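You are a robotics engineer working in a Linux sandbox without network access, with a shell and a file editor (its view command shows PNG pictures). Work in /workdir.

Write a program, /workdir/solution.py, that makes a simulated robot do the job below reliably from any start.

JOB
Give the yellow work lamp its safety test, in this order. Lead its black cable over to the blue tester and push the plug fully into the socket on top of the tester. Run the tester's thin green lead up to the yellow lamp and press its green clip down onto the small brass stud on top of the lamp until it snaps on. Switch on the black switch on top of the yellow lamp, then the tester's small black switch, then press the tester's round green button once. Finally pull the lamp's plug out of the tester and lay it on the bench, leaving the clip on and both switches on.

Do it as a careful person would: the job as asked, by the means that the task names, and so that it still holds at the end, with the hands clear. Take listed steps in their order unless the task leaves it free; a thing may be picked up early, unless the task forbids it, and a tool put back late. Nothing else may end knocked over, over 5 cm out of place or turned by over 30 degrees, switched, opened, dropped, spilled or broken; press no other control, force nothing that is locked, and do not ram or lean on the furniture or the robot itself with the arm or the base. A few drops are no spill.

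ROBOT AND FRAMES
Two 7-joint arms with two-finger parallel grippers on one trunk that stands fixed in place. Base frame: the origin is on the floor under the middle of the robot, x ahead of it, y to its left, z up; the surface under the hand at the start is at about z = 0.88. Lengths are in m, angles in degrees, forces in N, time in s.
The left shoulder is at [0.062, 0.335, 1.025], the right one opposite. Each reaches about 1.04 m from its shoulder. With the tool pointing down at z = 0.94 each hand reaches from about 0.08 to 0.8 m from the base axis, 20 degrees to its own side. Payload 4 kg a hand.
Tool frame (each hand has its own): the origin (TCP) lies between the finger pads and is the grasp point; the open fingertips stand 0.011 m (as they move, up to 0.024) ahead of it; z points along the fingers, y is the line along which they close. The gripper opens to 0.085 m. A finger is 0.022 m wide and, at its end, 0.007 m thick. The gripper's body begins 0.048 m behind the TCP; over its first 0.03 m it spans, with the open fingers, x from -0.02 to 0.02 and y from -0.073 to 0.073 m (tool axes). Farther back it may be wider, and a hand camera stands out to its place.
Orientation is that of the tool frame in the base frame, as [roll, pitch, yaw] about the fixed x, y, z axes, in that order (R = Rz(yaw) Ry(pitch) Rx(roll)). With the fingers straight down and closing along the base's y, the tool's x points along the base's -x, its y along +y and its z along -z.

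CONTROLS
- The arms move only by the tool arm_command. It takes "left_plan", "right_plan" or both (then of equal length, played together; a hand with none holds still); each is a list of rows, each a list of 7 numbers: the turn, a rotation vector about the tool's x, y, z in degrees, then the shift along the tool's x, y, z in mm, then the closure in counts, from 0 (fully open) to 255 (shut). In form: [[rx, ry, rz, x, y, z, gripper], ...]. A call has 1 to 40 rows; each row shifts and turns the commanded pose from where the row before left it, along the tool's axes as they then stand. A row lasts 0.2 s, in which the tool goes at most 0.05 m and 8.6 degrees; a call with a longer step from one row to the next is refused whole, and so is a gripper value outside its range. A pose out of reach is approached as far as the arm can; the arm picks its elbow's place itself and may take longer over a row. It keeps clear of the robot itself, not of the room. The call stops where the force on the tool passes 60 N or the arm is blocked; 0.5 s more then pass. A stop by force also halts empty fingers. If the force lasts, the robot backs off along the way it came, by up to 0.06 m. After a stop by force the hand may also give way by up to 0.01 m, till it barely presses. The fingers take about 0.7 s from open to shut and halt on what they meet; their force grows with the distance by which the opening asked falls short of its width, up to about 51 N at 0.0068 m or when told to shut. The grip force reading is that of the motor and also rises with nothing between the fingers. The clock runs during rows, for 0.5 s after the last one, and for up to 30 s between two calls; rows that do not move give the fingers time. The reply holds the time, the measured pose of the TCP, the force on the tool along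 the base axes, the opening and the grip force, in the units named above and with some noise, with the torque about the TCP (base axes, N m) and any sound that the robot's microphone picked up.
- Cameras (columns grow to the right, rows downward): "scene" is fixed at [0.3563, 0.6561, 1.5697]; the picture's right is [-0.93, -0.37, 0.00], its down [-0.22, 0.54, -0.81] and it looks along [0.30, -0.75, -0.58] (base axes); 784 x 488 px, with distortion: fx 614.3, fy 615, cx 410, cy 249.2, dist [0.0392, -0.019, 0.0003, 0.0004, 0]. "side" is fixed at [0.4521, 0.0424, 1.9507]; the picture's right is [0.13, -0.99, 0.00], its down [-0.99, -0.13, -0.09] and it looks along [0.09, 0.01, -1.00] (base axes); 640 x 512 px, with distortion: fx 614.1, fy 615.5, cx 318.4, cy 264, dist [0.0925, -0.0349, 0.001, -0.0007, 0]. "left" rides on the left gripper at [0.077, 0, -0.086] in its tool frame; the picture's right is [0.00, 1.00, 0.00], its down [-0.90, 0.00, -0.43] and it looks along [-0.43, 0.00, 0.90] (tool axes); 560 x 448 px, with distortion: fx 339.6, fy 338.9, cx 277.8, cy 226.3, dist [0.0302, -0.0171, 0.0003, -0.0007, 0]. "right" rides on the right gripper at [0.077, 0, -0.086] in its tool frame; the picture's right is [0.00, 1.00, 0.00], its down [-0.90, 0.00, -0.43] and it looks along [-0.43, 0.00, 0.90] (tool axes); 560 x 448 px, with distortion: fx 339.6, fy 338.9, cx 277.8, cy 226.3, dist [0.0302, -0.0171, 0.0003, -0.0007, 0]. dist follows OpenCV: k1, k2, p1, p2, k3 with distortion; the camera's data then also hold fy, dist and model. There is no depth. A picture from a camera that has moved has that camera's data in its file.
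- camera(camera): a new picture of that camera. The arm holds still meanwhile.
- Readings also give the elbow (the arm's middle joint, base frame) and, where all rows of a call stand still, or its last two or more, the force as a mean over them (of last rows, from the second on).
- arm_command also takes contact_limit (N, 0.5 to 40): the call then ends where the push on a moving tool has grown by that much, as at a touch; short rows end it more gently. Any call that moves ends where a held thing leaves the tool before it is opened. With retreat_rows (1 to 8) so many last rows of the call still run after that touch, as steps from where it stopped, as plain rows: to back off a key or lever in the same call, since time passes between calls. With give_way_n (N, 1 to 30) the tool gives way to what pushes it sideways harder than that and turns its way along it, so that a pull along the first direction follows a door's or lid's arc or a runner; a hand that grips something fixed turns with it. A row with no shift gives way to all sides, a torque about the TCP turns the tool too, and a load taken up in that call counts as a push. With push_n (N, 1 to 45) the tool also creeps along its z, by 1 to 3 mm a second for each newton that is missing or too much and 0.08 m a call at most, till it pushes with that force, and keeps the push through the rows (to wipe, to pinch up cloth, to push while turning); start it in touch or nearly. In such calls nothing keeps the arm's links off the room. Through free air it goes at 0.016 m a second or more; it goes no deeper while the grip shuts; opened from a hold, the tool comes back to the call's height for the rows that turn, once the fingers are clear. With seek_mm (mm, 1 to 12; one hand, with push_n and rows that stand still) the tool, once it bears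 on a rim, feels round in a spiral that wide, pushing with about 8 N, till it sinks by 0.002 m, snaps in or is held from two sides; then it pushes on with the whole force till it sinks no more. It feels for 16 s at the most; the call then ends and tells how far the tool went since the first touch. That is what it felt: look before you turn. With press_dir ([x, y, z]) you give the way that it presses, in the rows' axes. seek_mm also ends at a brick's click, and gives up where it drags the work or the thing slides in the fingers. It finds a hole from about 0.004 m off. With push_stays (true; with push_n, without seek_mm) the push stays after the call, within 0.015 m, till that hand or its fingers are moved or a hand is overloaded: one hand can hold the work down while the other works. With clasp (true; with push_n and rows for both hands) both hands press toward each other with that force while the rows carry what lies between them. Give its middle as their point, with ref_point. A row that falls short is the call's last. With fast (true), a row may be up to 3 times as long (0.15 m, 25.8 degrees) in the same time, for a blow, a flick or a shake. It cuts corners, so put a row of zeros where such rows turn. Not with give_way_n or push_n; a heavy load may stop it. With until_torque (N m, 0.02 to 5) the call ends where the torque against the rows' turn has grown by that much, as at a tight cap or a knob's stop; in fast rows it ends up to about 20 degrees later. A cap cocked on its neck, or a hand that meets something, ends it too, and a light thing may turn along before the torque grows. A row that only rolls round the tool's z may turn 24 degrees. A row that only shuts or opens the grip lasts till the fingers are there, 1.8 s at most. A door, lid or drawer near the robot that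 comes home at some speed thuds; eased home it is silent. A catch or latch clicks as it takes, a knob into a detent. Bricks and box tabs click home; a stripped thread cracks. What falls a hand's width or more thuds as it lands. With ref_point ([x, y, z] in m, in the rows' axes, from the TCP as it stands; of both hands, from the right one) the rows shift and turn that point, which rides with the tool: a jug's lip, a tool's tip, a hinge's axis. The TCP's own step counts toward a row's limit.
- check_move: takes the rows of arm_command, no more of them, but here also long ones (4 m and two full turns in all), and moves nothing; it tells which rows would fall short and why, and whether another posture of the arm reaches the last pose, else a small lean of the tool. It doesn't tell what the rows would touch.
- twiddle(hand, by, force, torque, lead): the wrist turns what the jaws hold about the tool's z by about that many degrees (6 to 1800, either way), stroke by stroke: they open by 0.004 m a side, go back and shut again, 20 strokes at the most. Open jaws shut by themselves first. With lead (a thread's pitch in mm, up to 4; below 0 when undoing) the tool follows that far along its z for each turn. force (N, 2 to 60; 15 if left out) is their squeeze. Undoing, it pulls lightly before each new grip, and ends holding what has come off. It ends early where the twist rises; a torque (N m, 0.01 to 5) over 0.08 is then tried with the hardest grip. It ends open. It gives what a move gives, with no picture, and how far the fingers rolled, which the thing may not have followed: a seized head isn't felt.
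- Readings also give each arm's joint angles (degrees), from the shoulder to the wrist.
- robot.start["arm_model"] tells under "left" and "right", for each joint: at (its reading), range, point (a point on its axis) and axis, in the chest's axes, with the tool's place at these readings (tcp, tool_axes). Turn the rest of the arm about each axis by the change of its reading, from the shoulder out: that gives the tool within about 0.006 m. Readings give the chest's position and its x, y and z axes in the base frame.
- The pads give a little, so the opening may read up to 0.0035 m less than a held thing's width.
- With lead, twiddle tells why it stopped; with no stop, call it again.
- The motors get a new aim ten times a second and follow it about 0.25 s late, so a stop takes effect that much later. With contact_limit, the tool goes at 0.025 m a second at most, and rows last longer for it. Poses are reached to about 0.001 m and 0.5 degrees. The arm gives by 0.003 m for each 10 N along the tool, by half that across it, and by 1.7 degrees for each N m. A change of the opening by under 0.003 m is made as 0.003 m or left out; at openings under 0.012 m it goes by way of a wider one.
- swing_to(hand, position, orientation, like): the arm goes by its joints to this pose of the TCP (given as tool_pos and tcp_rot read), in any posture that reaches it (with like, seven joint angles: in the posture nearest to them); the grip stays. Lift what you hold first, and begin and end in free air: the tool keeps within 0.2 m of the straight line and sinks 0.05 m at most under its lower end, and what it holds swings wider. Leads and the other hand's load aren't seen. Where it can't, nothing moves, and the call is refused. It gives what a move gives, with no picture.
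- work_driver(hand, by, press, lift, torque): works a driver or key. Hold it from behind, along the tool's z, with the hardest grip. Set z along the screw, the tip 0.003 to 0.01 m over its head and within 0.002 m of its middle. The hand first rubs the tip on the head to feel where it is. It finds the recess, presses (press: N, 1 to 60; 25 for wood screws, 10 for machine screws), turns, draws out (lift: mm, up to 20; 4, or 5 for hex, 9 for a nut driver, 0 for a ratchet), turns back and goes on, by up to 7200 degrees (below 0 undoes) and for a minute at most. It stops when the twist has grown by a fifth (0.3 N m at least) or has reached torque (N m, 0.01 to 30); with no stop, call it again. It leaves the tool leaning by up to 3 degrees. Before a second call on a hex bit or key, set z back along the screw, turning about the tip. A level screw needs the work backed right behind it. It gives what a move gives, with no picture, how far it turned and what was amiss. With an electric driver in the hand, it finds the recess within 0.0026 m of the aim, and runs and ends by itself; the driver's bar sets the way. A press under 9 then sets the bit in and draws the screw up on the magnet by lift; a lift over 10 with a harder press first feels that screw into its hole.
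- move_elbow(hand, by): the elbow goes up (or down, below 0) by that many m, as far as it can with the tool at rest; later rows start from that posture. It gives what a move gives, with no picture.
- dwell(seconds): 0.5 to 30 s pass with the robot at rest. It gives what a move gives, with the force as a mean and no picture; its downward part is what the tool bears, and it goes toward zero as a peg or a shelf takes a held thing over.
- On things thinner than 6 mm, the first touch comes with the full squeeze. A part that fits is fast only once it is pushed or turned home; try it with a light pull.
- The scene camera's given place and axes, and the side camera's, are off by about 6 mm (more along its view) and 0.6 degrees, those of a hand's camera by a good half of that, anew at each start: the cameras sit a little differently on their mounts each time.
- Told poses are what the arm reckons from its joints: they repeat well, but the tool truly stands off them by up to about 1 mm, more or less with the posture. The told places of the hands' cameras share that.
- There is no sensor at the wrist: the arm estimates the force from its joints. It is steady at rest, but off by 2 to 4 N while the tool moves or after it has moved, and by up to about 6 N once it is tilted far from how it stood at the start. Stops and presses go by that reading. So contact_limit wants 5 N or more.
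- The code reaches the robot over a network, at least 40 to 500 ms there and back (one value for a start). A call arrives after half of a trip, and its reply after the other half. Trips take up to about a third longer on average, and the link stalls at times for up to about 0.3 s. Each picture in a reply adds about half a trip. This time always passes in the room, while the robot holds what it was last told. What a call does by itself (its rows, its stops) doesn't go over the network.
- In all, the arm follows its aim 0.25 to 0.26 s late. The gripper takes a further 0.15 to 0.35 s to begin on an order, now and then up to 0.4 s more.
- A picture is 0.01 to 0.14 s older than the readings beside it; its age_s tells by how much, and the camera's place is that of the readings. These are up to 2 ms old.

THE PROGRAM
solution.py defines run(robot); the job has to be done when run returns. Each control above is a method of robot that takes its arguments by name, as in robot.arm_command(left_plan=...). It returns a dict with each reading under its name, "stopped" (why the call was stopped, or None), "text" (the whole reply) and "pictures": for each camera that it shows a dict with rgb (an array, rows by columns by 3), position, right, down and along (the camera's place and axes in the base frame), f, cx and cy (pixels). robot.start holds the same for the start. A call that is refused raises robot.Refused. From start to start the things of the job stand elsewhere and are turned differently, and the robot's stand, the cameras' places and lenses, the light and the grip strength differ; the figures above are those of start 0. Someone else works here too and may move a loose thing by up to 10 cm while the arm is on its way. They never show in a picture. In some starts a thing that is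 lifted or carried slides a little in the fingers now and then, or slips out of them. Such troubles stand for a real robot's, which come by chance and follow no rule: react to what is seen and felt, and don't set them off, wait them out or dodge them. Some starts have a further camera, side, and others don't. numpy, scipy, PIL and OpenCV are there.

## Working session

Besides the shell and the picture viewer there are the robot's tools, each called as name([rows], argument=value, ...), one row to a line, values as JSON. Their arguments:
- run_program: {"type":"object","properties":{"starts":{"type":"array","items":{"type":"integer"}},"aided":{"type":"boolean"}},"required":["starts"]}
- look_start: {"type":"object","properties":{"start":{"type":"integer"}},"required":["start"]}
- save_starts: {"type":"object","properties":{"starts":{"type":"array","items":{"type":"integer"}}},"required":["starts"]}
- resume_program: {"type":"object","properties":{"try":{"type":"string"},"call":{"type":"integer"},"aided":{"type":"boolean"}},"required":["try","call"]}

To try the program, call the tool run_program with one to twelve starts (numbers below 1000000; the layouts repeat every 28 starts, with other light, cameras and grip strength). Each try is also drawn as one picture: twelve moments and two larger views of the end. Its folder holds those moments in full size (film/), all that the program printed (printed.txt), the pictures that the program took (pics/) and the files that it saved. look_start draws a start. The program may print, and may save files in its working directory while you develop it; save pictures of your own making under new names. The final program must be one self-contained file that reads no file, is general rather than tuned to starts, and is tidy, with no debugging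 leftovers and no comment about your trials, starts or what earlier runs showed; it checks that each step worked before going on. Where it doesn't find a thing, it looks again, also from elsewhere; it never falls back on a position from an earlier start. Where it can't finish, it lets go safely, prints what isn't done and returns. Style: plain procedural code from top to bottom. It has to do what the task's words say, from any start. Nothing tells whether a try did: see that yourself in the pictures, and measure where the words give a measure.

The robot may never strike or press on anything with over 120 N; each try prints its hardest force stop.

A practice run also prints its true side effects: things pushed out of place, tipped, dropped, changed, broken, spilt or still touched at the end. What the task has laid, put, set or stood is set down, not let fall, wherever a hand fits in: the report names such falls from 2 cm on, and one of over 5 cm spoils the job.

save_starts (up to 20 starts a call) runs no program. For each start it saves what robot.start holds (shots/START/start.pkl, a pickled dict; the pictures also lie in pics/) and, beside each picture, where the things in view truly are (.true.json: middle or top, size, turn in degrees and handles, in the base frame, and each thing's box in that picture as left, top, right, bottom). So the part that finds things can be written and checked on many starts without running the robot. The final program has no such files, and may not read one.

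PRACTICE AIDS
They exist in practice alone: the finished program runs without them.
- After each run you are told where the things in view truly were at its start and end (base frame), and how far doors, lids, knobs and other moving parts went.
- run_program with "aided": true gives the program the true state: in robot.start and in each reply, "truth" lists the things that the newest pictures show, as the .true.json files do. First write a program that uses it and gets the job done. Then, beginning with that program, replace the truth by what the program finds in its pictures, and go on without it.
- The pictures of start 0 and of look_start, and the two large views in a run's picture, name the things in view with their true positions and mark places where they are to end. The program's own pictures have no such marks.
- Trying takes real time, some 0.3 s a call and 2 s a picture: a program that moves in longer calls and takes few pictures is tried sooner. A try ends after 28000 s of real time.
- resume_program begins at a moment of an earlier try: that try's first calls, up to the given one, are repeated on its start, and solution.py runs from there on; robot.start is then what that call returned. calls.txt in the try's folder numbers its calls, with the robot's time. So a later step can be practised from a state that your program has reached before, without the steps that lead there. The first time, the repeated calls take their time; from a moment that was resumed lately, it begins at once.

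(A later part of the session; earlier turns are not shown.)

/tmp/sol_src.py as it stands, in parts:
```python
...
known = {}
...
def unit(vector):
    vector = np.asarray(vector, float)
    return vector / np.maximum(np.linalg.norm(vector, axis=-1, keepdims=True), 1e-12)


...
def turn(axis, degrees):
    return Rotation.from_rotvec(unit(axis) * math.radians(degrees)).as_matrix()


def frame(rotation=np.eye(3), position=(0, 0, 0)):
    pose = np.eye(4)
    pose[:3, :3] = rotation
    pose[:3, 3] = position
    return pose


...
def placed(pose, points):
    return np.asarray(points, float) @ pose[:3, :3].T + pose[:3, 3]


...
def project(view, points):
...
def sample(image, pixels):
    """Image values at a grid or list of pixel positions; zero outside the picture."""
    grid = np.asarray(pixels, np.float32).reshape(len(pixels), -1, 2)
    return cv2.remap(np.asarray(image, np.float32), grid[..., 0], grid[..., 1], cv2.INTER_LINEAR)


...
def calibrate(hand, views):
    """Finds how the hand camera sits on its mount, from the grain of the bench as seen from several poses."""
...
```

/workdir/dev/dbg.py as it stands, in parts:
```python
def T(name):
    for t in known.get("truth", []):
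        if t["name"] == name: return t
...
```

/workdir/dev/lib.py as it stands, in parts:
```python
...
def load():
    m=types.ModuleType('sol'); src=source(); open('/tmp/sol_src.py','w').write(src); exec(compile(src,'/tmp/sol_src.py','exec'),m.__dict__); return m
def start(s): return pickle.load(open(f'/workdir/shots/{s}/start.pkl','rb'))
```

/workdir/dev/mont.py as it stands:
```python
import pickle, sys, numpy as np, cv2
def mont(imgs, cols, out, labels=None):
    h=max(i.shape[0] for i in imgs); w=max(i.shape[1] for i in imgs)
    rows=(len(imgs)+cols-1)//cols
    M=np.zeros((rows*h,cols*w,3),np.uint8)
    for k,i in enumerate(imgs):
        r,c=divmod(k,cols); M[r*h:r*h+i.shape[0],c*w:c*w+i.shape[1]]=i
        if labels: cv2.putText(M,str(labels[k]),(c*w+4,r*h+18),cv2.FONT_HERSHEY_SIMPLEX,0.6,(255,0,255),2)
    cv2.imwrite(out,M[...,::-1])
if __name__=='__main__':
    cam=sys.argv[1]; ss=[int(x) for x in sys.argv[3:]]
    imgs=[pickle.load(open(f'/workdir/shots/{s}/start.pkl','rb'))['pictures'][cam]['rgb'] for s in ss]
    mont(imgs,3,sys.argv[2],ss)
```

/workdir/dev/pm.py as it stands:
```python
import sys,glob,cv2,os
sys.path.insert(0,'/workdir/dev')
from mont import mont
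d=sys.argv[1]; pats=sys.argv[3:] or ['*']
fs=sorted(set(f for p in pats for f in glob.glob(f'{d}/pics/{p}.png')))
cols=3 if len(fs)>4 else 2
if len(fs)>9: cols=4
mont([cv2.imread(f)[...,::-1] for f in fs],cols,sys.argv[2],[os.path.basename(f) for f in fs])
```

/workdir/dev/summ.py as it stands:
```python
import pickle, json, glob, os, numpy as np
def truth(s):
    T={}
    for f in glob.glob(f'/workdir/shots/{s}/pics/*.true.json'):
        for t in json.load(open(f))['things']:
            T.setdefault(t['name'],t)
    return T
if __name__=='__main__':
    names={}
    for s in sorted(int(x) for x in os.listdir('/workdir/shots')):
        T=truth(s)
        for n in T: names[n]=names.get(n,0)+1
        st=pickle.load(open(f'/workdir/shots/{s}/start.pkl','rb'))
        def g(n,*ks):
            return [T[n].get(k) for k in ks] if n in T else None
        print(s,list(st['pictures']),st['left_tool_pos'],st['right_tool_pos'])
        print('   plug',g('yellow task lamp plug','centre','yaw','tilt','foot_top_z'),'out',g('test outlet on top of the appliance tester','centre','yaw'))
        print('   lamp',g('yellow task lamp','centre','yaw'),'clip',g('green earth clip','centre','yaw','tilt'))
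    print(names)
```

```bash
cd /workdir; d=$(ls -d runs/* | tail -1); cat $d/printed.txt | cut -c1-250; python3 dev/pm.py $d /tmp/v/a.png '0[4-7]?_left'
```

```text
try (np.float64(-0.011242942408752376), 270, -30, np.float64(-0.011291934346839418)) 0.014000000000000002 1
at left t 75.9 [0.6142 0.2407 1.0856] [-179.5, -0.1, -79.4] q [0, 37, -22, 48, 13, 96, 63] F [0.2, 1.0, 8.6] T [-0.11, 0.03, 0.03] w 0.0265 []
grip left t 77.5 [0.6142 0.2409 1.086 ] [-179.5, -0.2, -79.5] q [0, 37, -22, 48, 13, 96, 63] F [0.1, 1.5, 10.5] T [0.05, 0.24, 0.0] w 0.012 []
    yellow task lamp switch {'centre': [0.614, 0.243, 1.06], 'now': 0.0}
    yellow task lamp {'centre': [0.613, 0.248, 0.967], 'yaw': 11.0, 'tilt': 0}
turn left t 79.6 [0.6127 0.2495 1.0867] [-179.7, -14.6, -79.6] q [-12, 34, -27, 56, 1, 87, 70] F [-1.4, 1.1, 7.7] T [0.11, -0.17, 0.07] w 0.012 []
    yellow task lamp switch {'centre': [0.614, 0.245, 1.061], 'now': 12.9}
    yellow task lamp {'centre': [0.613, 0.248, 0.967], 'yaw': 11.0, 'tilt': 0}
turn left t 81.7 [0.6112 0.2582 1.0849] [-179.6, -29.7, -79.6] q [-26, 34, -33, 64, -11, 79, 80] F [-1.2, 4.7, 9.1] T [-0.22, 0.22, -0.15] w 0.012 []
    yellow task lamp switch {'centre': [0.613, 0.247, 1.061], 'now': 26.9}
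    yellow task lamp {'centre': [0.613, 0.248, 0.967], 'yaw': 11.0, 'tilt': 0}
turn left t 83.8 [0.6097 0.2662 1.081 ] [-179.8, -45.0, -79.6] q [-37, 38, -39, 71, -23, 74, 90] F [-0.6, 5.3, 7.0] T [-0.07, 0.08, 0.09] w 0.012 []
    yellow task lamp switch {'centre': [0.613, 0.25, 1.061], 'now': 41.7}
    yellow task lamp {'centre': [0.613, 0.248, 0.967], 'yaw': 11.0, 'tilt': 0}
open left t 85.9 [0.6093 0.2662 1.0812] [-179.9, -45.0, -79.6] q [-37, 38, -39, 71, -23, 74, 90] F [0.7, 1.2, 0.1] T [-0.18, 0.18, -0.18] w 0.0265 ['heard: click']
    yellow task lamp switch {'centre': [0.612, 0.253, 1.06], 'now': 59.5}
    yellow task lamp {'centre': [0.613, 0.248, 0.967], 'yaw': 11.0, 'tilt': 0}
    green earth clip {'centre': [0.652, 0.255, 1.071], 'yaw': -88.0, 'tilt': 0}
try (np.float64(0.011820971542377266), 0, -10, np.float64(0.012060537738249024)) 0.018000000000000006 -1
at left t 94.5 [0.6065 0.2643 1.0816] [149.4, -8.8, 15.5] q [-21, 24, -18, 79, -24, 66, 0] F [3.0, 2.0, 1.1] T [-0.26, 0.45, -0.12] w 0.0265 []
grip left t 96.0 [0.6064 0.264  1.0817] [149.4, -8.8, 15.5] q [-21, 24, -18, 79, -24, 66, 0] F [2.7, 0.8, 0.2] T [-0.29, 0.4, -0.15] w 0.0081 []
    yellow task lamp switch {'centre': [0.612, 0.253, 1.06], 'now': 59.8}
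    yellow task lamp {'centre': [0.613, 0.248, 0.967], 'yaw': 11.0, 'tilt': 0}
turn left t 98.2 [0.608  0.2566 1.0852] [164.7, -9.5, 13.3] q [-8, 24, -13, 72, -7, 71, -14] F [-0.7, -0.5, 1.2] T [-0.18, 0.02, -0.07] w 0.0081 []
    yellow task lamp switch {'centre': [0.612, 0.251, 1.061], 'now': 45.4}
    yellow task lamp {'centre': [0.613, 0.249, 0.967], 'yaw': 11.0, 'tilt': 0}
turn left t 100.3 [0.6097 0.2478 1.0865] [179.8, -9.9, 10.7] q [5, 28, -9, 64, 8, 80, -24] F [-0.1, 1.2, 0.4] T [-0.17, 0.09, -0.15] w 0.0081 []
    yellow task lamp switch {'centre': [0.613, 0.249, 1.061], 'now': 30.5}
    yellow task lamp {'centre': [0.613, 0.249, 0.967], 'yaw': 11.0, 'tilt': 0}
turn left t 102.5 [0.6115 0.2388 1.0853] [-164.6, -9.5, 8.1] q [17, 33, -4, 56, 20, 90, -30] F [-1.7, 2.3, 0.6] T [-0.03, 0.28, 0.0] w 0.0081 []
    yellow task lamp switch {'centre': [0.613, 0.246, 1.061], 'now': 14.9}
    yellow task lamp {'centre': [0.613, 0.249, 0.967], 'yaw': 11.0, 'tilt': 0}
open left t 104.3 [0.6116 0.2385 1.0852] [-164.8, -9.5, 7.9] q [17, 33, -4, 56, 20, 90, -30] F [0.6, 0.0, -0.9] T [0.12, 0.07, -0.01] w 0.0265 ['heard: click']
    yellow task lamp switch {'centre': [0.614, 0.244, 1.06], 'now': 0.0}
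    yellow task lamp {'centre': [0.613, 0.249, 0.967], 'yaw': 11.0, 'tilt': 0}
    green earth clip {'centre': [0.652, 0.256, 1.071], 'yaw': -88.0, 'tilt': 0}
try (np.float64(0.004646386539947971), 45, -60, np.float64(0.004593317091020753)) 0.020000000000000007 1
at left t 112.5 [0.607  0.2239 1.071 ] [-110.2, -67.9, -9.0] q [53, 48, 17, 82, 66, 88, -107] F [0.3, 0.2, -2.0] T [0.68, -0.09, 0.16] w 0.0265 []
grip left t 114.0 [0.607  0.2236 1.071 ] [-110.2, -67.9, -9.0] q [53, 48, 17, 82, 66, 88, -107] F [1.1, 0.1, -1.7] T [0.68, -0.09, 0.17] w 0.014 []
    yellow task lamp switch {'centre': [0.614, 0.244, 1.06], 'now': 0.9}
    yellow task lamp {'centre': [0.613, 0.249, 0.967], 'yaw': 11.0, 'tilt': 0}
turn left t 116.2 [0.6057 0.2297 1.0765] [-150.6, -68.1, 28.7] q [50, 40, 15, 84, 61, 82, -110] F [1.8, -0.1, -1.7] T [0.69, 0.0, 0.16] w 0.014 []
    yellow task lamp switch {'centre': [0.613, 0.247, 1.061], 'now': 15.5}
    yellow task lamp {'centre': [0.613, 0.249, 0.967], 'yaw': 11.0, 'tilt': 0}
turn left t 118.3 [0.6044 0.2366 1.08  ] [-179.9, -60.2, 55.2] q [47, 32, 13, 86, 56, 75, -113] F [0.6, 1.1, -1.1] T [0.64, -0.14, -0.15] w 0.014 []
    yellow task lamp switch {'centre': [0.613, 0.249, 1.061], 'now': 30.1}
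    yellow task lamp {'centre': [0.613, 0.249, 0.967], 'yaw': 11.0, 'tilt': 0}
turn left t 120.5 [0.603  0.2443 1.0819] [163.6, -48.2, 68.4] q [42, 24, 12, 90, 50, 65, -115] F [-0.2, 0.7, -1.1] T [0.42, -0.06, -0.2] w 0.014 []
    yellow task lamp switch {'centre': [0.612, 0.252, 1.061], 'now': 45.2}
    yellow task lamp {'centre': [0.613, 0.249, 0.967], 'yaw': 11.0, 'tilt': 0}
open left t 122.3 [0.603  0.2443 1.0819] [163.7, -48.2, 68.7] q [42, 25, 12, 90, 50, 65, -115] F [0.0, -0.1, -1.9] T [0.44, -0.09, 0.02] w 0.026 ['heard: click']
    yellow task lamp switch {'centre': [0.612, 0.254, 1.06], 'now': 59.3}
    yellow task lamp {'centre': [0.613, 0.249, 0.967], 'yaw': 12.0, 'tilt': 0}
    green earth clip {'centre': [0.652, 0.257, 1.071], 'yaw': -87.0, 'tilt': 0}
try (np.float64(0.006869067654488071), 315, -60, np.float64(0.006729305953311575)) 0.020000000000000007 -1
at left t 133.8 [0.598  0.2699 1.0708] [109.8, -67.9, 31.1] q [105, -75, 86, 128, 161, 12, -108] F [3.1, -0.2, 0.2] T [0.06, -0.16, -0.1] w 0.026 []
grip left t 135.5 [0.5978 0.2698 1.0709] [109.9, -68.0, 31.2] q [105, -75, 86, 128, 161, 12, -108] F [2.9, -0.9, 0.4] T [0.04, -0.14, 0.04] w 0.014 []
    yellow task lamp switch {'centre': [0.612, 0.254, 1.06], 'now': 59.0}
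    yellow task lamp {'centre': [0.613, 0.249, 0.967], 'yaw': 12.0, 'tilt': 0}
turn left t 137.7 [0.5987 0.2642 1.0764] [150.0, -67.9, -6.1] q [104, -55, 89, 125, 147, 6, -102] F [1.2, 0.5, -2.1] T [-0.34, 0.09, -0.03] w 0.014 []
    yellow task lamp switch {'centre': [0.612, 0.251, 1.061], 'now': 45.1}
    yellow task lamp {'centre': [0.613, 0.249, 0.967], 'yaw': 12.0, 'tilt': 0}
turn left t 139.8 [0.6002 0.257  1.08  ] [179.7, -59.8, -32.8] q [106, -32, 98, 120, 142, -5, -103] F [2.4, 1.6, 0.5] T [-0.25, 0.12, -0.13] w 0.014 []
    yellow task lamp switch {'centre': [0.613, 0.249, 1.061], 'now': 30.0}
    yellow task lamp {'centre': [0.613, 0.249, 0.967], 'yaw': 12.0, 'tilt': 0}
turn left t 141.9 [0.6016 0.249  1.082 ] [-164.2, -48.0, -46.0] q [120, -13, 117, 114, 146, -16, -110] F [3.2, 0.3, 1.7] T [-0.18, 0.16, -0.01] w 0.014 []
    yellow task lamp switch {'centre': [0.613, 0.246, 1.061], 'now': 14.3}
    yellow task lamp {'centre': [0.613, 0.249, 0.967], 'yaw': 11.0, 'tilt': 0}
open left t 144.0 [0.6016 0.249  1.0819] [-164.1, -48.1, -46.0] q [120, -13, 117, 114, 146, -16, -110] F [3.0, 0.3, -1.1] T [-0.01, 0.09, -0.04] w 0.026 ['heard: click']
    yellow task lamp switch {'centre': [0.614, 0.244, 1.06], 'now': 0.0}
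    yellow task lamp {'centre': [0.613, 0.249, 0.967], 'yaw': 11.0, 'tilt': 0}
    green earth clip {'centre': [0.652, 0.257, 1.071], 'yaw': -89.0, 'tilt': 0}
```

```bash
cd /workdir; cat > /tmp/t1.py <<'E'
import sys,pickle,numpy as np,cv2,itertools,time
np.set_printoptions(suppress=True,precision=2,linewidth=200)
sys.path.insert(0,'dev'); import lib
m=lib.load(); m.known['mount error']={}
D=pickle.load(open('runs/008_start0/views.pkl','rb'))
for h in m.HANDS:
    for sub in [(0,1,2,3,4),(0,1,2),(0,1,3),(0,2,3),(0,2,4),(0,1,2,3),(0,1,2,4),(0,3,4)]:
        t=time.time(); g,r=m.calibrate(h,[dict(D[h+' cal'][i]) for i in sub]); print(h,sub,g[:3]*1000,np.degrees(g[3:6]),round(g[6]*1000,2),len(r),round(time.time()-t,1))
for s in range(0,40,3): S=lib.start(s); print(s,S['left_tool_pos'],S['left_tcp_rot'],S['right_tool_pos'],S['right_tcp_rot'],S['left_joint angles'],S['right_joint angles'],S['chest position'])
from mont import mont
from summ import truth
ims=[]
for s in range(28):
    S=lib.start(s); v=dict(S['pictures']['side' if 'side' in S['pictures'] else 'scene']); v['pose']=m.frame(m.unit([v["right"], v["down"], v["along"]]).T, v["position"])
    o=truth(s)['test outlet on top of the appliance tester']['centre']
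    X,Y=np.meshgrid(o[0]+np.arange(0.36,-0.26,-0.002),o[1]+np.arange(0.75,-0.15,-0.002),indexing='ij')
    ims.append(m.sample(v['rgb'],m.project(v,np.stack([X,Y,X*0+0.885],-1))).astype(np.uint8))
mont(ims,5,'/tmp/v/a.png',list(range(28)))
E
python3 /tmp/t1.py
```

```text
left (0, 1, 2, 3, 4) [-0.59  1.05  2.77] [-0.08 -0.03 -0.32] 0.19 5555 0.8
left (0, 1, 2) [0.94 1.44 3.48] [-0.17 -0.14 -0.51] 2.71 1385 0.3
left (0, 1, 3) [-1.5   0.9   6.98] [-0.22 -0.01  0.05] -4.68 1467 0.4
left (0, 2, 3) [-1.02  1.47  2.25] [-0.01  0.02 -0.17] -1.81 1563 0.4
left (0, 2, 4) [-0.83  1.27  2.67] [-0.04  0.   -0.28] -0.23 1515 0.4
left (0, 1, 2, 3) [-0.07  0.75  2.88] [-0.13 -0.08 -0.36] 0.64 3107 0.6
left (0, 1, 2, 4) [-0.31  0.77  2.75] [-0.11 -0.07 -0.33] 0.18 2947 0.6
left (0, 3, 4) [-0.73  0.86  2.2 ] [-0.07 -0.02 -0.27] -1.42 1645 0.3
right (0, 1, 2, 3, 4) [-3.52 -1.21 -8.39] [-0.2   0.06 -0.04] 0.23 4491 0.7
right (0, 1, 2) [-2.69 -2.1  -8.83] [-0.32  0.07 -0.  ] -0.39 1337 0.4
right (0, 1, 3) [ -4.63  -1.85 -11.44] [-0.25  0.03 -0.1 ] 2.18 1309 0.4
right (0, 2, 3) [-3.34 -1.03 -8.71] [-0.18  0.02  0.02] 0.35 1179 0.3
right (0, 2, 4) [-3.27 -1.02 -8.7 ] [-0.17  0.03  0.03] 0.63 1185 0.3
right (0, 1, 2, 3) [-3.68 -1.58 -8.28] [-0.24  0.07 -0.03] 0.31 2613 0.5
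right (0, 1, 2, 4) [-3.35 -1.41 -8.51] [-0.23  0.05  0.  ] 0.85 2603 0.5
right (0, 3, 4) [-3.43 -0.63 -8.34] [-0.15  0.04  0.1 ] 0.79 1253 0.4
0 [0.3237, 0.1911, 1.2801] [-180.0, 0.0, 180.0] [0.3737, -0.3355, 1.1292] [179.9, 0.0, 180.0] [25.8, 2.6, -1.8, 60.1, 0.1, 117.3, 152.4] [-107.8, -17.9, -80.0, 89.9, -17.8, 93.2, -152.7] [-0.0002, -0.0002, 1.0249]
3 [0.3091, 0.2143, 1.2799] [-180.0, 0.0, -180.0] [0.3733, -0.3356, 1.1292] [179.9, 0.0, -180.0] [33.8, -0.9, 8.9, 63.7, 0.1, 117.2, 155.2] [-107.8, -17.9, -80.0, 89.9, -17.7, 93.2, -152.7] [-0.0001, 0.0, 1.0249]
6 [0.308, 0.2156, 1.2795] [180.0, 0.0, 180.0] [0.374, -0.3352, 1.129] [179.9, 0.0, 179.9] [52.4, -1.7, 26.6, 64.4, 0.9, 117.2, 154.6] [104.2, -27.7, 70.1, 92.9, 26.0, 96.5, 146.7] [-0.0001, -0.0002, 1.0249]
9 [0.3055, 0.2194, 1.2797] [180.0, -0.1, 180.0] [0.3735, -0.3357, 1.1294] [179.9, 0.0, -180.0] [85.0, -4.9, 53.9, 65.5, 4.4, 117.3, 150.8] [-107.8, -17.9, -80.0, 89.9, -17.7, 93.2, -152.7] [0.0, 0.0001, 1.0249]
12 [0.2891, 0.2403, 1.2793] [180.0, 0.0, 180.0] [0.3734, -0.3356, 1.1291] [179.9, 0.0, -180.0] [56.2, -6.2, 28.8, 67.9, 3.3, 117.5, 154.0] [104.5, -28.1, 69.9, 92.9, 26.4, 96.7, 146.2] [-0.0001, -0.0, 1.025]
15 [0.3441, 0.1517, 1.2787] [-179.9, 0.2, -180.0] [0.3734, -0.3357, 1.1293] [179.8, 0.1, 179.7] [31.0, 7.6, -1.1, 54.7, 0.2, 117.5, 148.0] [104.3, -28.1, 69.8, 92.9, 26.3, 96.7, 146.1] [0.0002, 0.0, 1.0249]
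18 [0.3335, 0.1738, 1.2798] [180.0, -0.1, 179.9] [0.3738, -0.3353, 1.1293] [180.0, 0.0, 179.9] [23.6, 5.2, -7.0, 57.4, 0.6, 117.5, 149.8] [80.8, -7.4, 74.2, 92.9, 7.2, 89.1, 173.1] [0.0001, 0.0, 1.0248]
21 [0.3242, 0.1899, 1.2793] [179.9, 0.0, 179.9] [0.3737, -0.3356, 1.1293] [-180.0, 0.1, 179.9] [27.4, 2.7, -0.4, 60.1, 0.1, 117.2, 152.4] [104.2, -27.7, 70.1, 92.8, 26.1, 96.5, 146.7] [-0.0001, 0.0002, 1.0247]
24 [0.3229, 0.1922, 1.2797] [-180.0, 0.0, 180.0] [0.3735, -0.3353, 1.1295] [180.0, 0.0, 179.9] [31.3, 2.3, 4.3, 60.5, -0.2, 117.3, 152.9] [80.7, -7.4, 74.2, 92.9, 7.1, 89.1, 173.2] [-0.0002, 0.0001, 1.0249]
27 [0.3142, 0.2066, 1.2799] [180.0, 0.0, -179.9] [0.3729, -0.3356, 1.1289] [179.9, -0.1, 180.0] [25.6, 0.4, 0.0, 62.4, 0.0, 117.2, 154.3] [-107.8, -17.8, -80.1, 90.0, -17.7, 93.2, -152.7] [0.0001, 0.0001, 1.0247]
30 [0.3393, 0.1617, 1.2791] [-179.9, 0.1, -180.0] [0.3735, -0.3354, 1.129] [179.9, 0.0, -180.0] [29.1, 6.5, -2.1, 55.9, 0.3, 117.5, 148.8] [-107.8, -17.9, -80.0, 89.9, -17.7, 93.2, -152.7] [-0.0001, -0.0001, 1.0249]
33 [0.3131, 0.2088, 1.2797] [180.0, 0.0, -180.0] [0.3734, -0.3354, 1.1291] [179.9, 0.0, 180.0] [25.3, 0.1, 0.0, 62.7, 0.0, 117.2, 154.7] [-107.8, -17.9, -80.0, 89.9, -17.8, 93.2, -152.7] [0.0003, 0.0, 1.0247]
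36 [0.3182, 0.2011, 1.2794] [-180.0, 0.0, -179.9] [0.3733, -0.3351, 1.1288] [-180.0, 0.0, 180.0] [25.6, 1.2, -0.6, 61.6, 0.0, 117.2, 153.7] [-107.7, -18.0, -80.1, 89.9, -17.7, 93.1, -152.9] [-0.0, 0.0002, 1.0248]
39 [0.3739, 0.3351, 1.1292] [-180.0, 0.1, 180.0] [0.3366, -0.1679, 1.2794] [179.9, 0.1, 180.0] [-60.2, 39.7, -114.2, 90.0, 37.1, 105.2, 131.2] [22.1, 5.9, -9.8, 56.6, 1.1, 117.4, 148.7] [-0.0002, 0.0, 1.0248]
```

View /tmp/v/a.png

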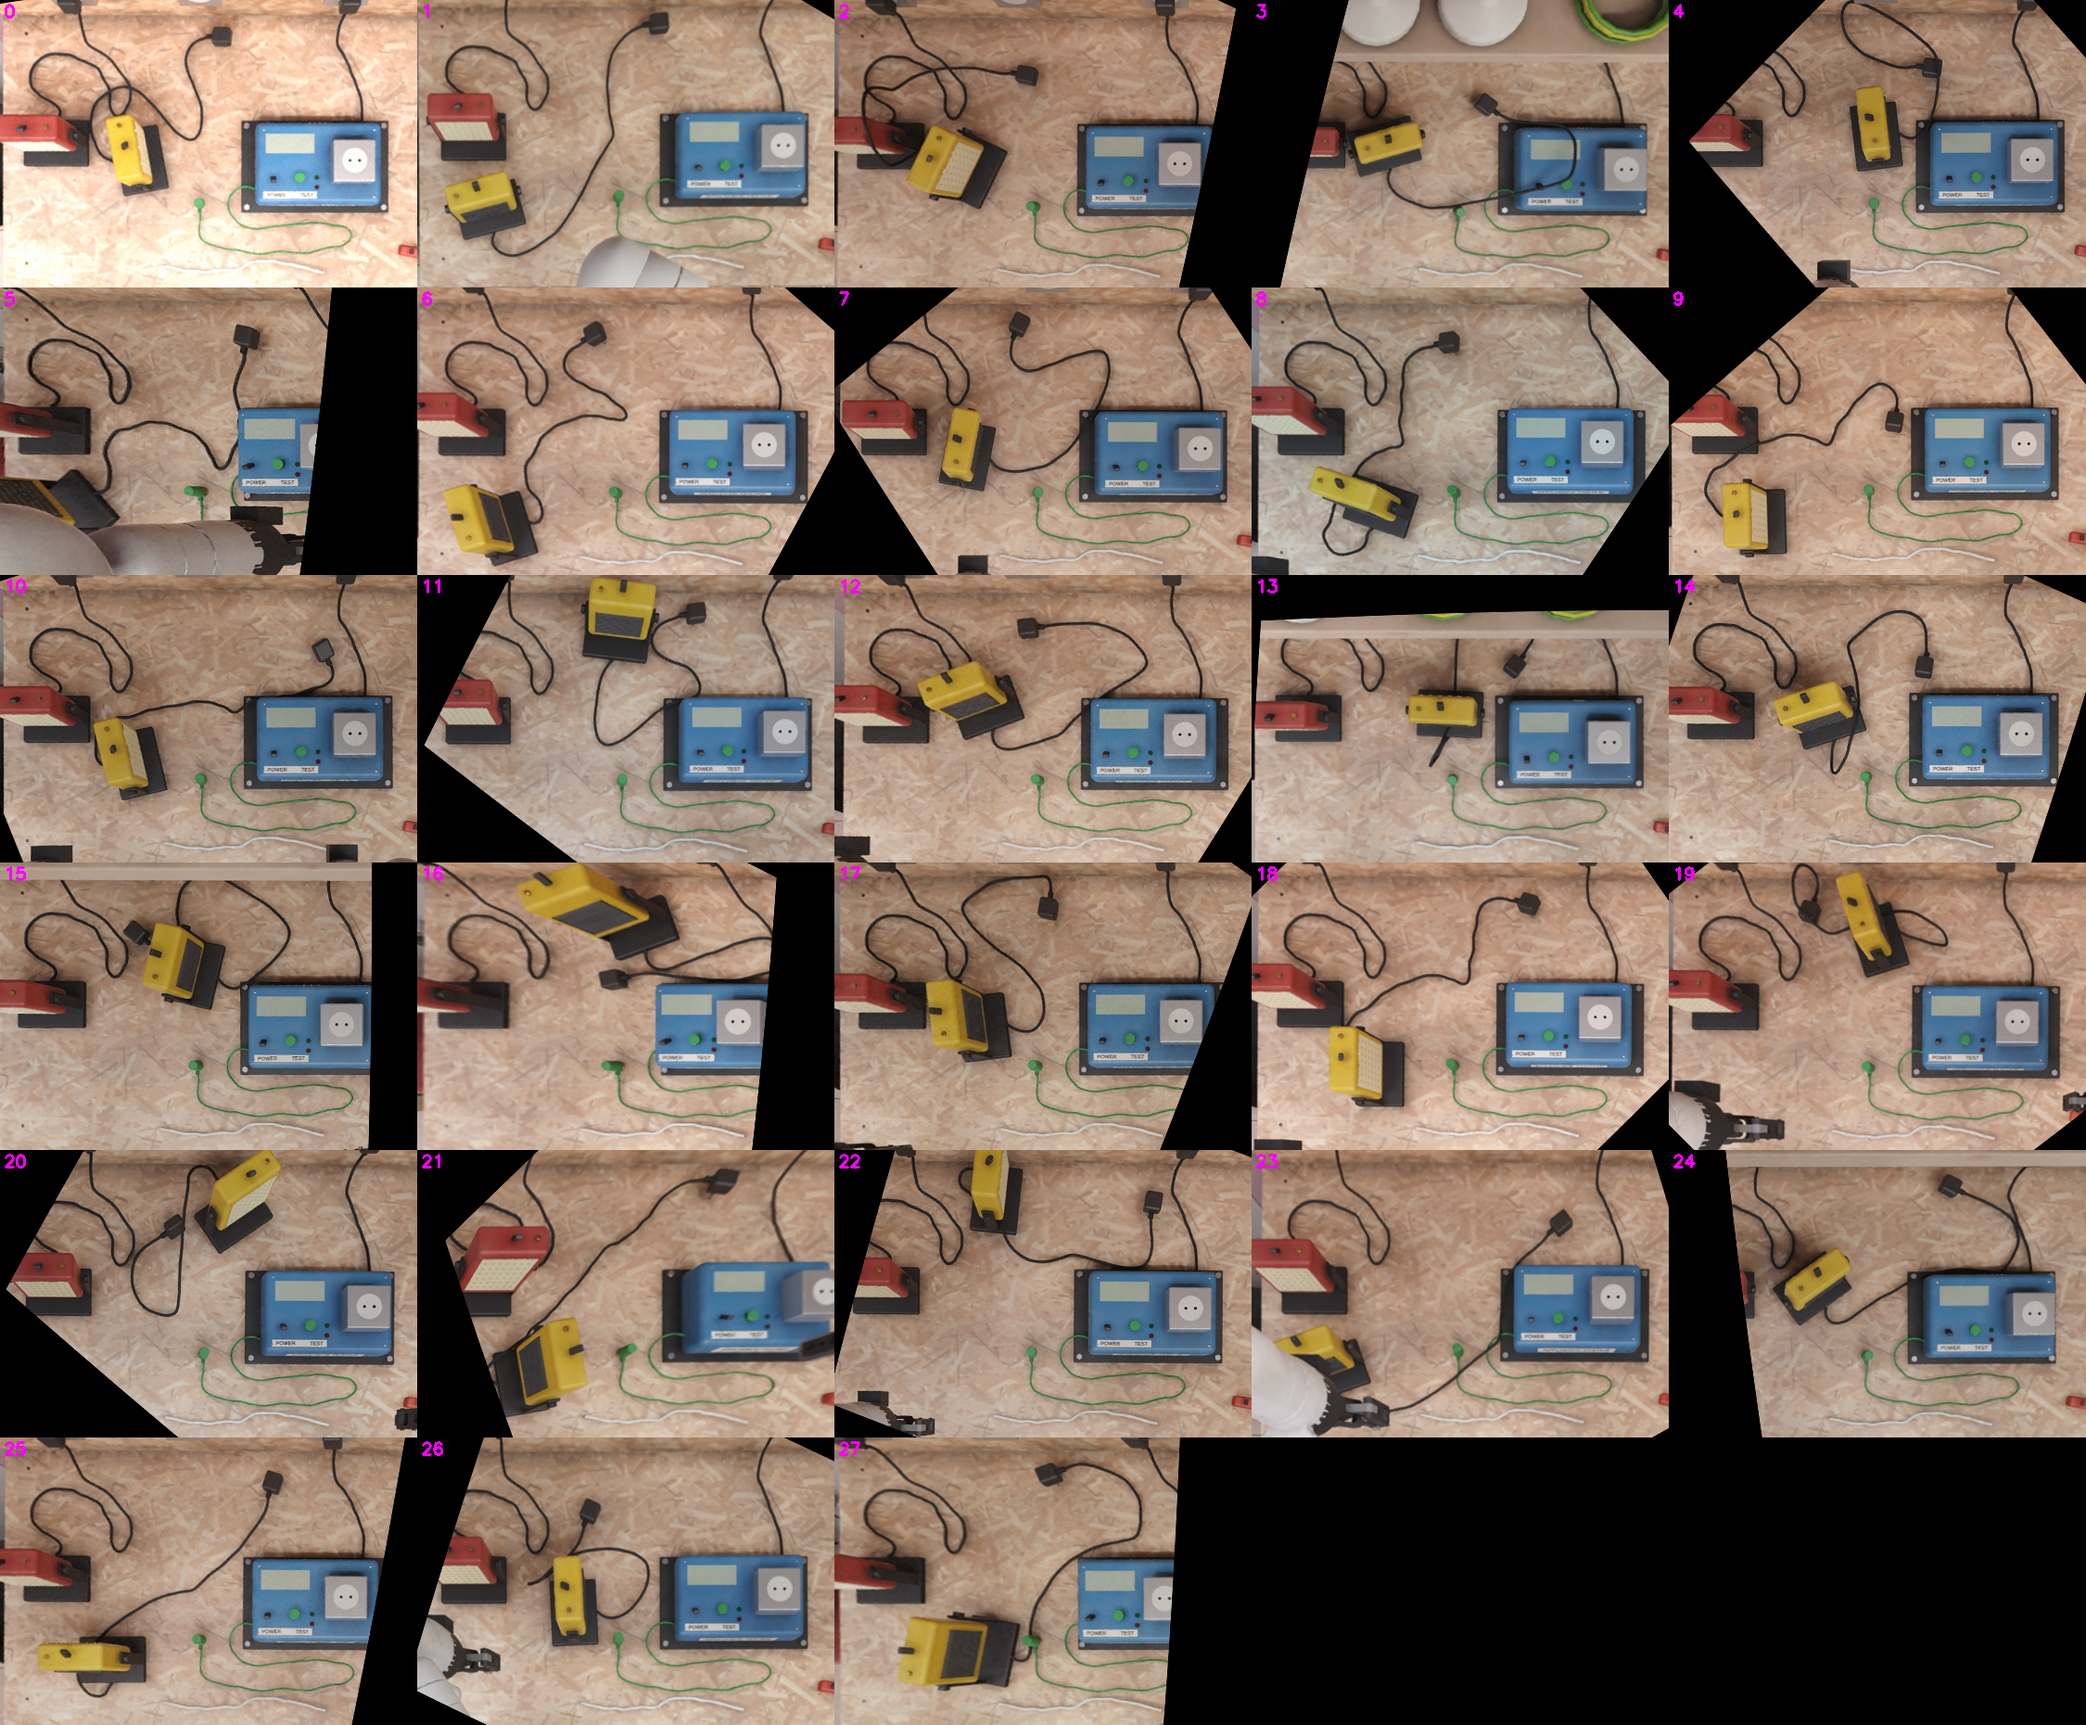

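```bash
cd /workdir; cat > /tmp/t1.py <<'E'
import sys,pickle,numpy as np,cv2,itertools,time
np.set_printoptions(suppress=True,precision=2,linewidth=200)
sys.path.insert(0,'dev'); import lib
from summ import truth
m=lib.load()
out={k:[] for k in ('bench','plug','clip','lamp','tester','red')}
for s in range(40):
    S=lib.start(s); T=truth(s); o=T['test outlet on top of the appliance tester']['centre']
    for c,v in S['pictures'].items():
        v=dict(v); v['pose']=m.frame(m.unit([v["right"], v["down"], v["along"]]).T, v["position"])
        X,Y=np.meshgrid(np.arange(0.38,0.85,0.01),np.arange(-0.4,0.4,0.01)); px=m.project(v,np.stack([X,Y,X*0+0.88],-1)).reshape(-1,2)
        h,w=v['rgb'].shape[:2]; ok=(px>0).all(1)&(px[:,0]<w-1)&(px[:,1]<h-1)
        P=m.sample(v['rgb'],px[ok]).reshape(-1,3); P=P[(P[:,0]>P[:,1])&(P[:,1]>P[:,2]*0.9)&(P[:,0]>90)]
        if len(P)<100: continue
        b=np.median(P,0); out['bench'].append(b)
        if c in m.HANDS or c=='side':
          l=T['yellow task lamp']
          for k,p in (('plug',np.array(T['yellow task lamp plug']['centre'])+[0,0,0.01]),('clip',np.array(T['green earth clip']['centre'])+[0,0,.005]),('lamp',m.placed(m.frame(m.turn(m.UP,l['yaw']),l['centre'][:2]+[0.88]),(-0.03,0,0.168))),('tester',np.array([o[0]+0.0,o[1]+0.075,0.94])),('red',np.array([o[0]+0.05,o[1]+0.655,1.048]))):
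            q=m.project(v,p[None])
            if 5<q[0,0]<w-5 and 5<q[0,1]<(h-5 if c=='side' else 270): out[k].append(m.sample(v['rgb'],q)[0,0]/b*[205,170,145])
for k,a in out.items():
    a=np.array(a); print(k,len(a)); print(np.percentile(a,[0,10,25,50,75,90,100],axis=0).T)
E
python3 /tmp/t1.py
```

```text
Traceback (most recent call last):
  File "/tmp/t1.py", line 18, in <module>
    for k,p in (('plug',np.array(T['yellow task lamp plug']['centre'])+[0,0,0.01]),('clip',np.array(T['green earth clip']['centre'])+[0,0,.005]),('lamp',m.placed(m.frame(m.turn(m.UP,l['yaw']),l['centre'][:2]+[0.88]),(-0.03,0,0.168))),('tester',np.array([o[0]+0.0,o[1]+0.075,0.94])),('red',np.array([o[0]+0.05,o[1]+0.655,1.048]))):
                                                                                                    ~^^^^^^^^^^^^^^^^^^^^
KeyError: 'green earth clip'
```

```bash
cd /workdir; sed -i "s/S=lib.start(s); T=truth(s);/S=lib.start(s); T=truth(s); T.setdefault('green earth clip',{'centre':[0,0,0.]}); T.setdefault('yellow task lamp plug',{'centre':[0,0,0.]});/" /tmp/t1.py; python3 /tmp/t1.py; python3 - <<'E'
import sys; sys.path.insert(0,'/workdir/dev')
from summ import truth
for s in range(40):
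    T=truth(s); c=T.get('green earth clip'); o=T['test outlet on top of the appliance tester']['centre']
    if not c or c['tilt']>0 or abs(c['centre'][1]-o[1]-0.315)>0.002: print(s,c and {k:v for k,v in c.items() if k!='box'},o)
E
```

```text
bench 160
[[154.25 166.26 170.61 177.64 187.28 198.03 250.31]
 [126.68 137.16 143.75 150.04 159.08 166.55 211.11]
 [104.6  116.6  122.14 129.17 137.38 144.63 181.43]]
plug 40
[[ 48.4   56.55  59.18  60.98  65.17  93.74 112.59]
 [ 41.86  46.62  50.76  52.94  58.32  86.63 106.82]
 [ 36.77  44.39  46.69  50.84  57.37  86.06 105.14]]
clip 60
[[ 33.17  73.19  80.08  86.33  93.04 104.66 232.17]
 [ 27.42 123.54 152.87 164.17 171.86 177.99 224.31]
 [ 24.85  74.91  92.02  98.74 105.57 112.93 220.45]]
lamp 41
[[202.08 203.12 209.54 216.87 222.05 224.58 229.1 ]
 [158.23 163.62 170.68 178.92 185.   186.74 191.51]
 [ 46.11  50.96  56.32  63.97  69.29  75.93  83.69]]
tester 40
[[ 68.41  74.16  75.6   79.19  81.99  86.21  90.87]
 [114.2  119.49 122.71 125.5  129.54 136.42 137.3 ]
 [155.64 156.96 161.59 166.74 170.23 176.01 181.05]]
red 31
[[ 48.83 119.73 155.05 166.53 173.59 179.16 183.83]
 [ 33.98  60.46  66.11  70.12  75.21  78.39  87.53]
 [ 29.87  57.15  59.94  64.4   68.93  71.26  82.65]]
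1 None [0.65, -0.195, 0.958]
3 {'name': 'green earth clip', 'centre': [0.459, 0.117, 0.897], 'size': [0.024, 0.024, 0.034], 'yaw': -94.0, 'tilt': 0, 'foot_top_z': [0.88, 0.914]} [0.55, -0.195, 0.958]
6 None [0.65, -0.195, 0.958]
8 None [0.65, -0.195, 0.958]
9 None [0.65, -0.195, 0.958]
18 None [0.65, -0.195, 0.958]
23 None [0.6, -0.195, 0.958]
29 None [0.65, -0.195, 0.958]
31 {'name': 'green earth clip', 'centre': [0.459, 0.117, 0.897], 'size': [0.024, 0.024, 0.034], 'yaw': -94.0, 'tilt': 0, 'foot_top_z': [0.88, 0.914]} [0.55, -0.195, 0.958]
34 None [0.65, -0.195, 0.958]
36 None [0.65, -0.195, 0.958]
37 None [0.65, -0.195, 0.958]
```

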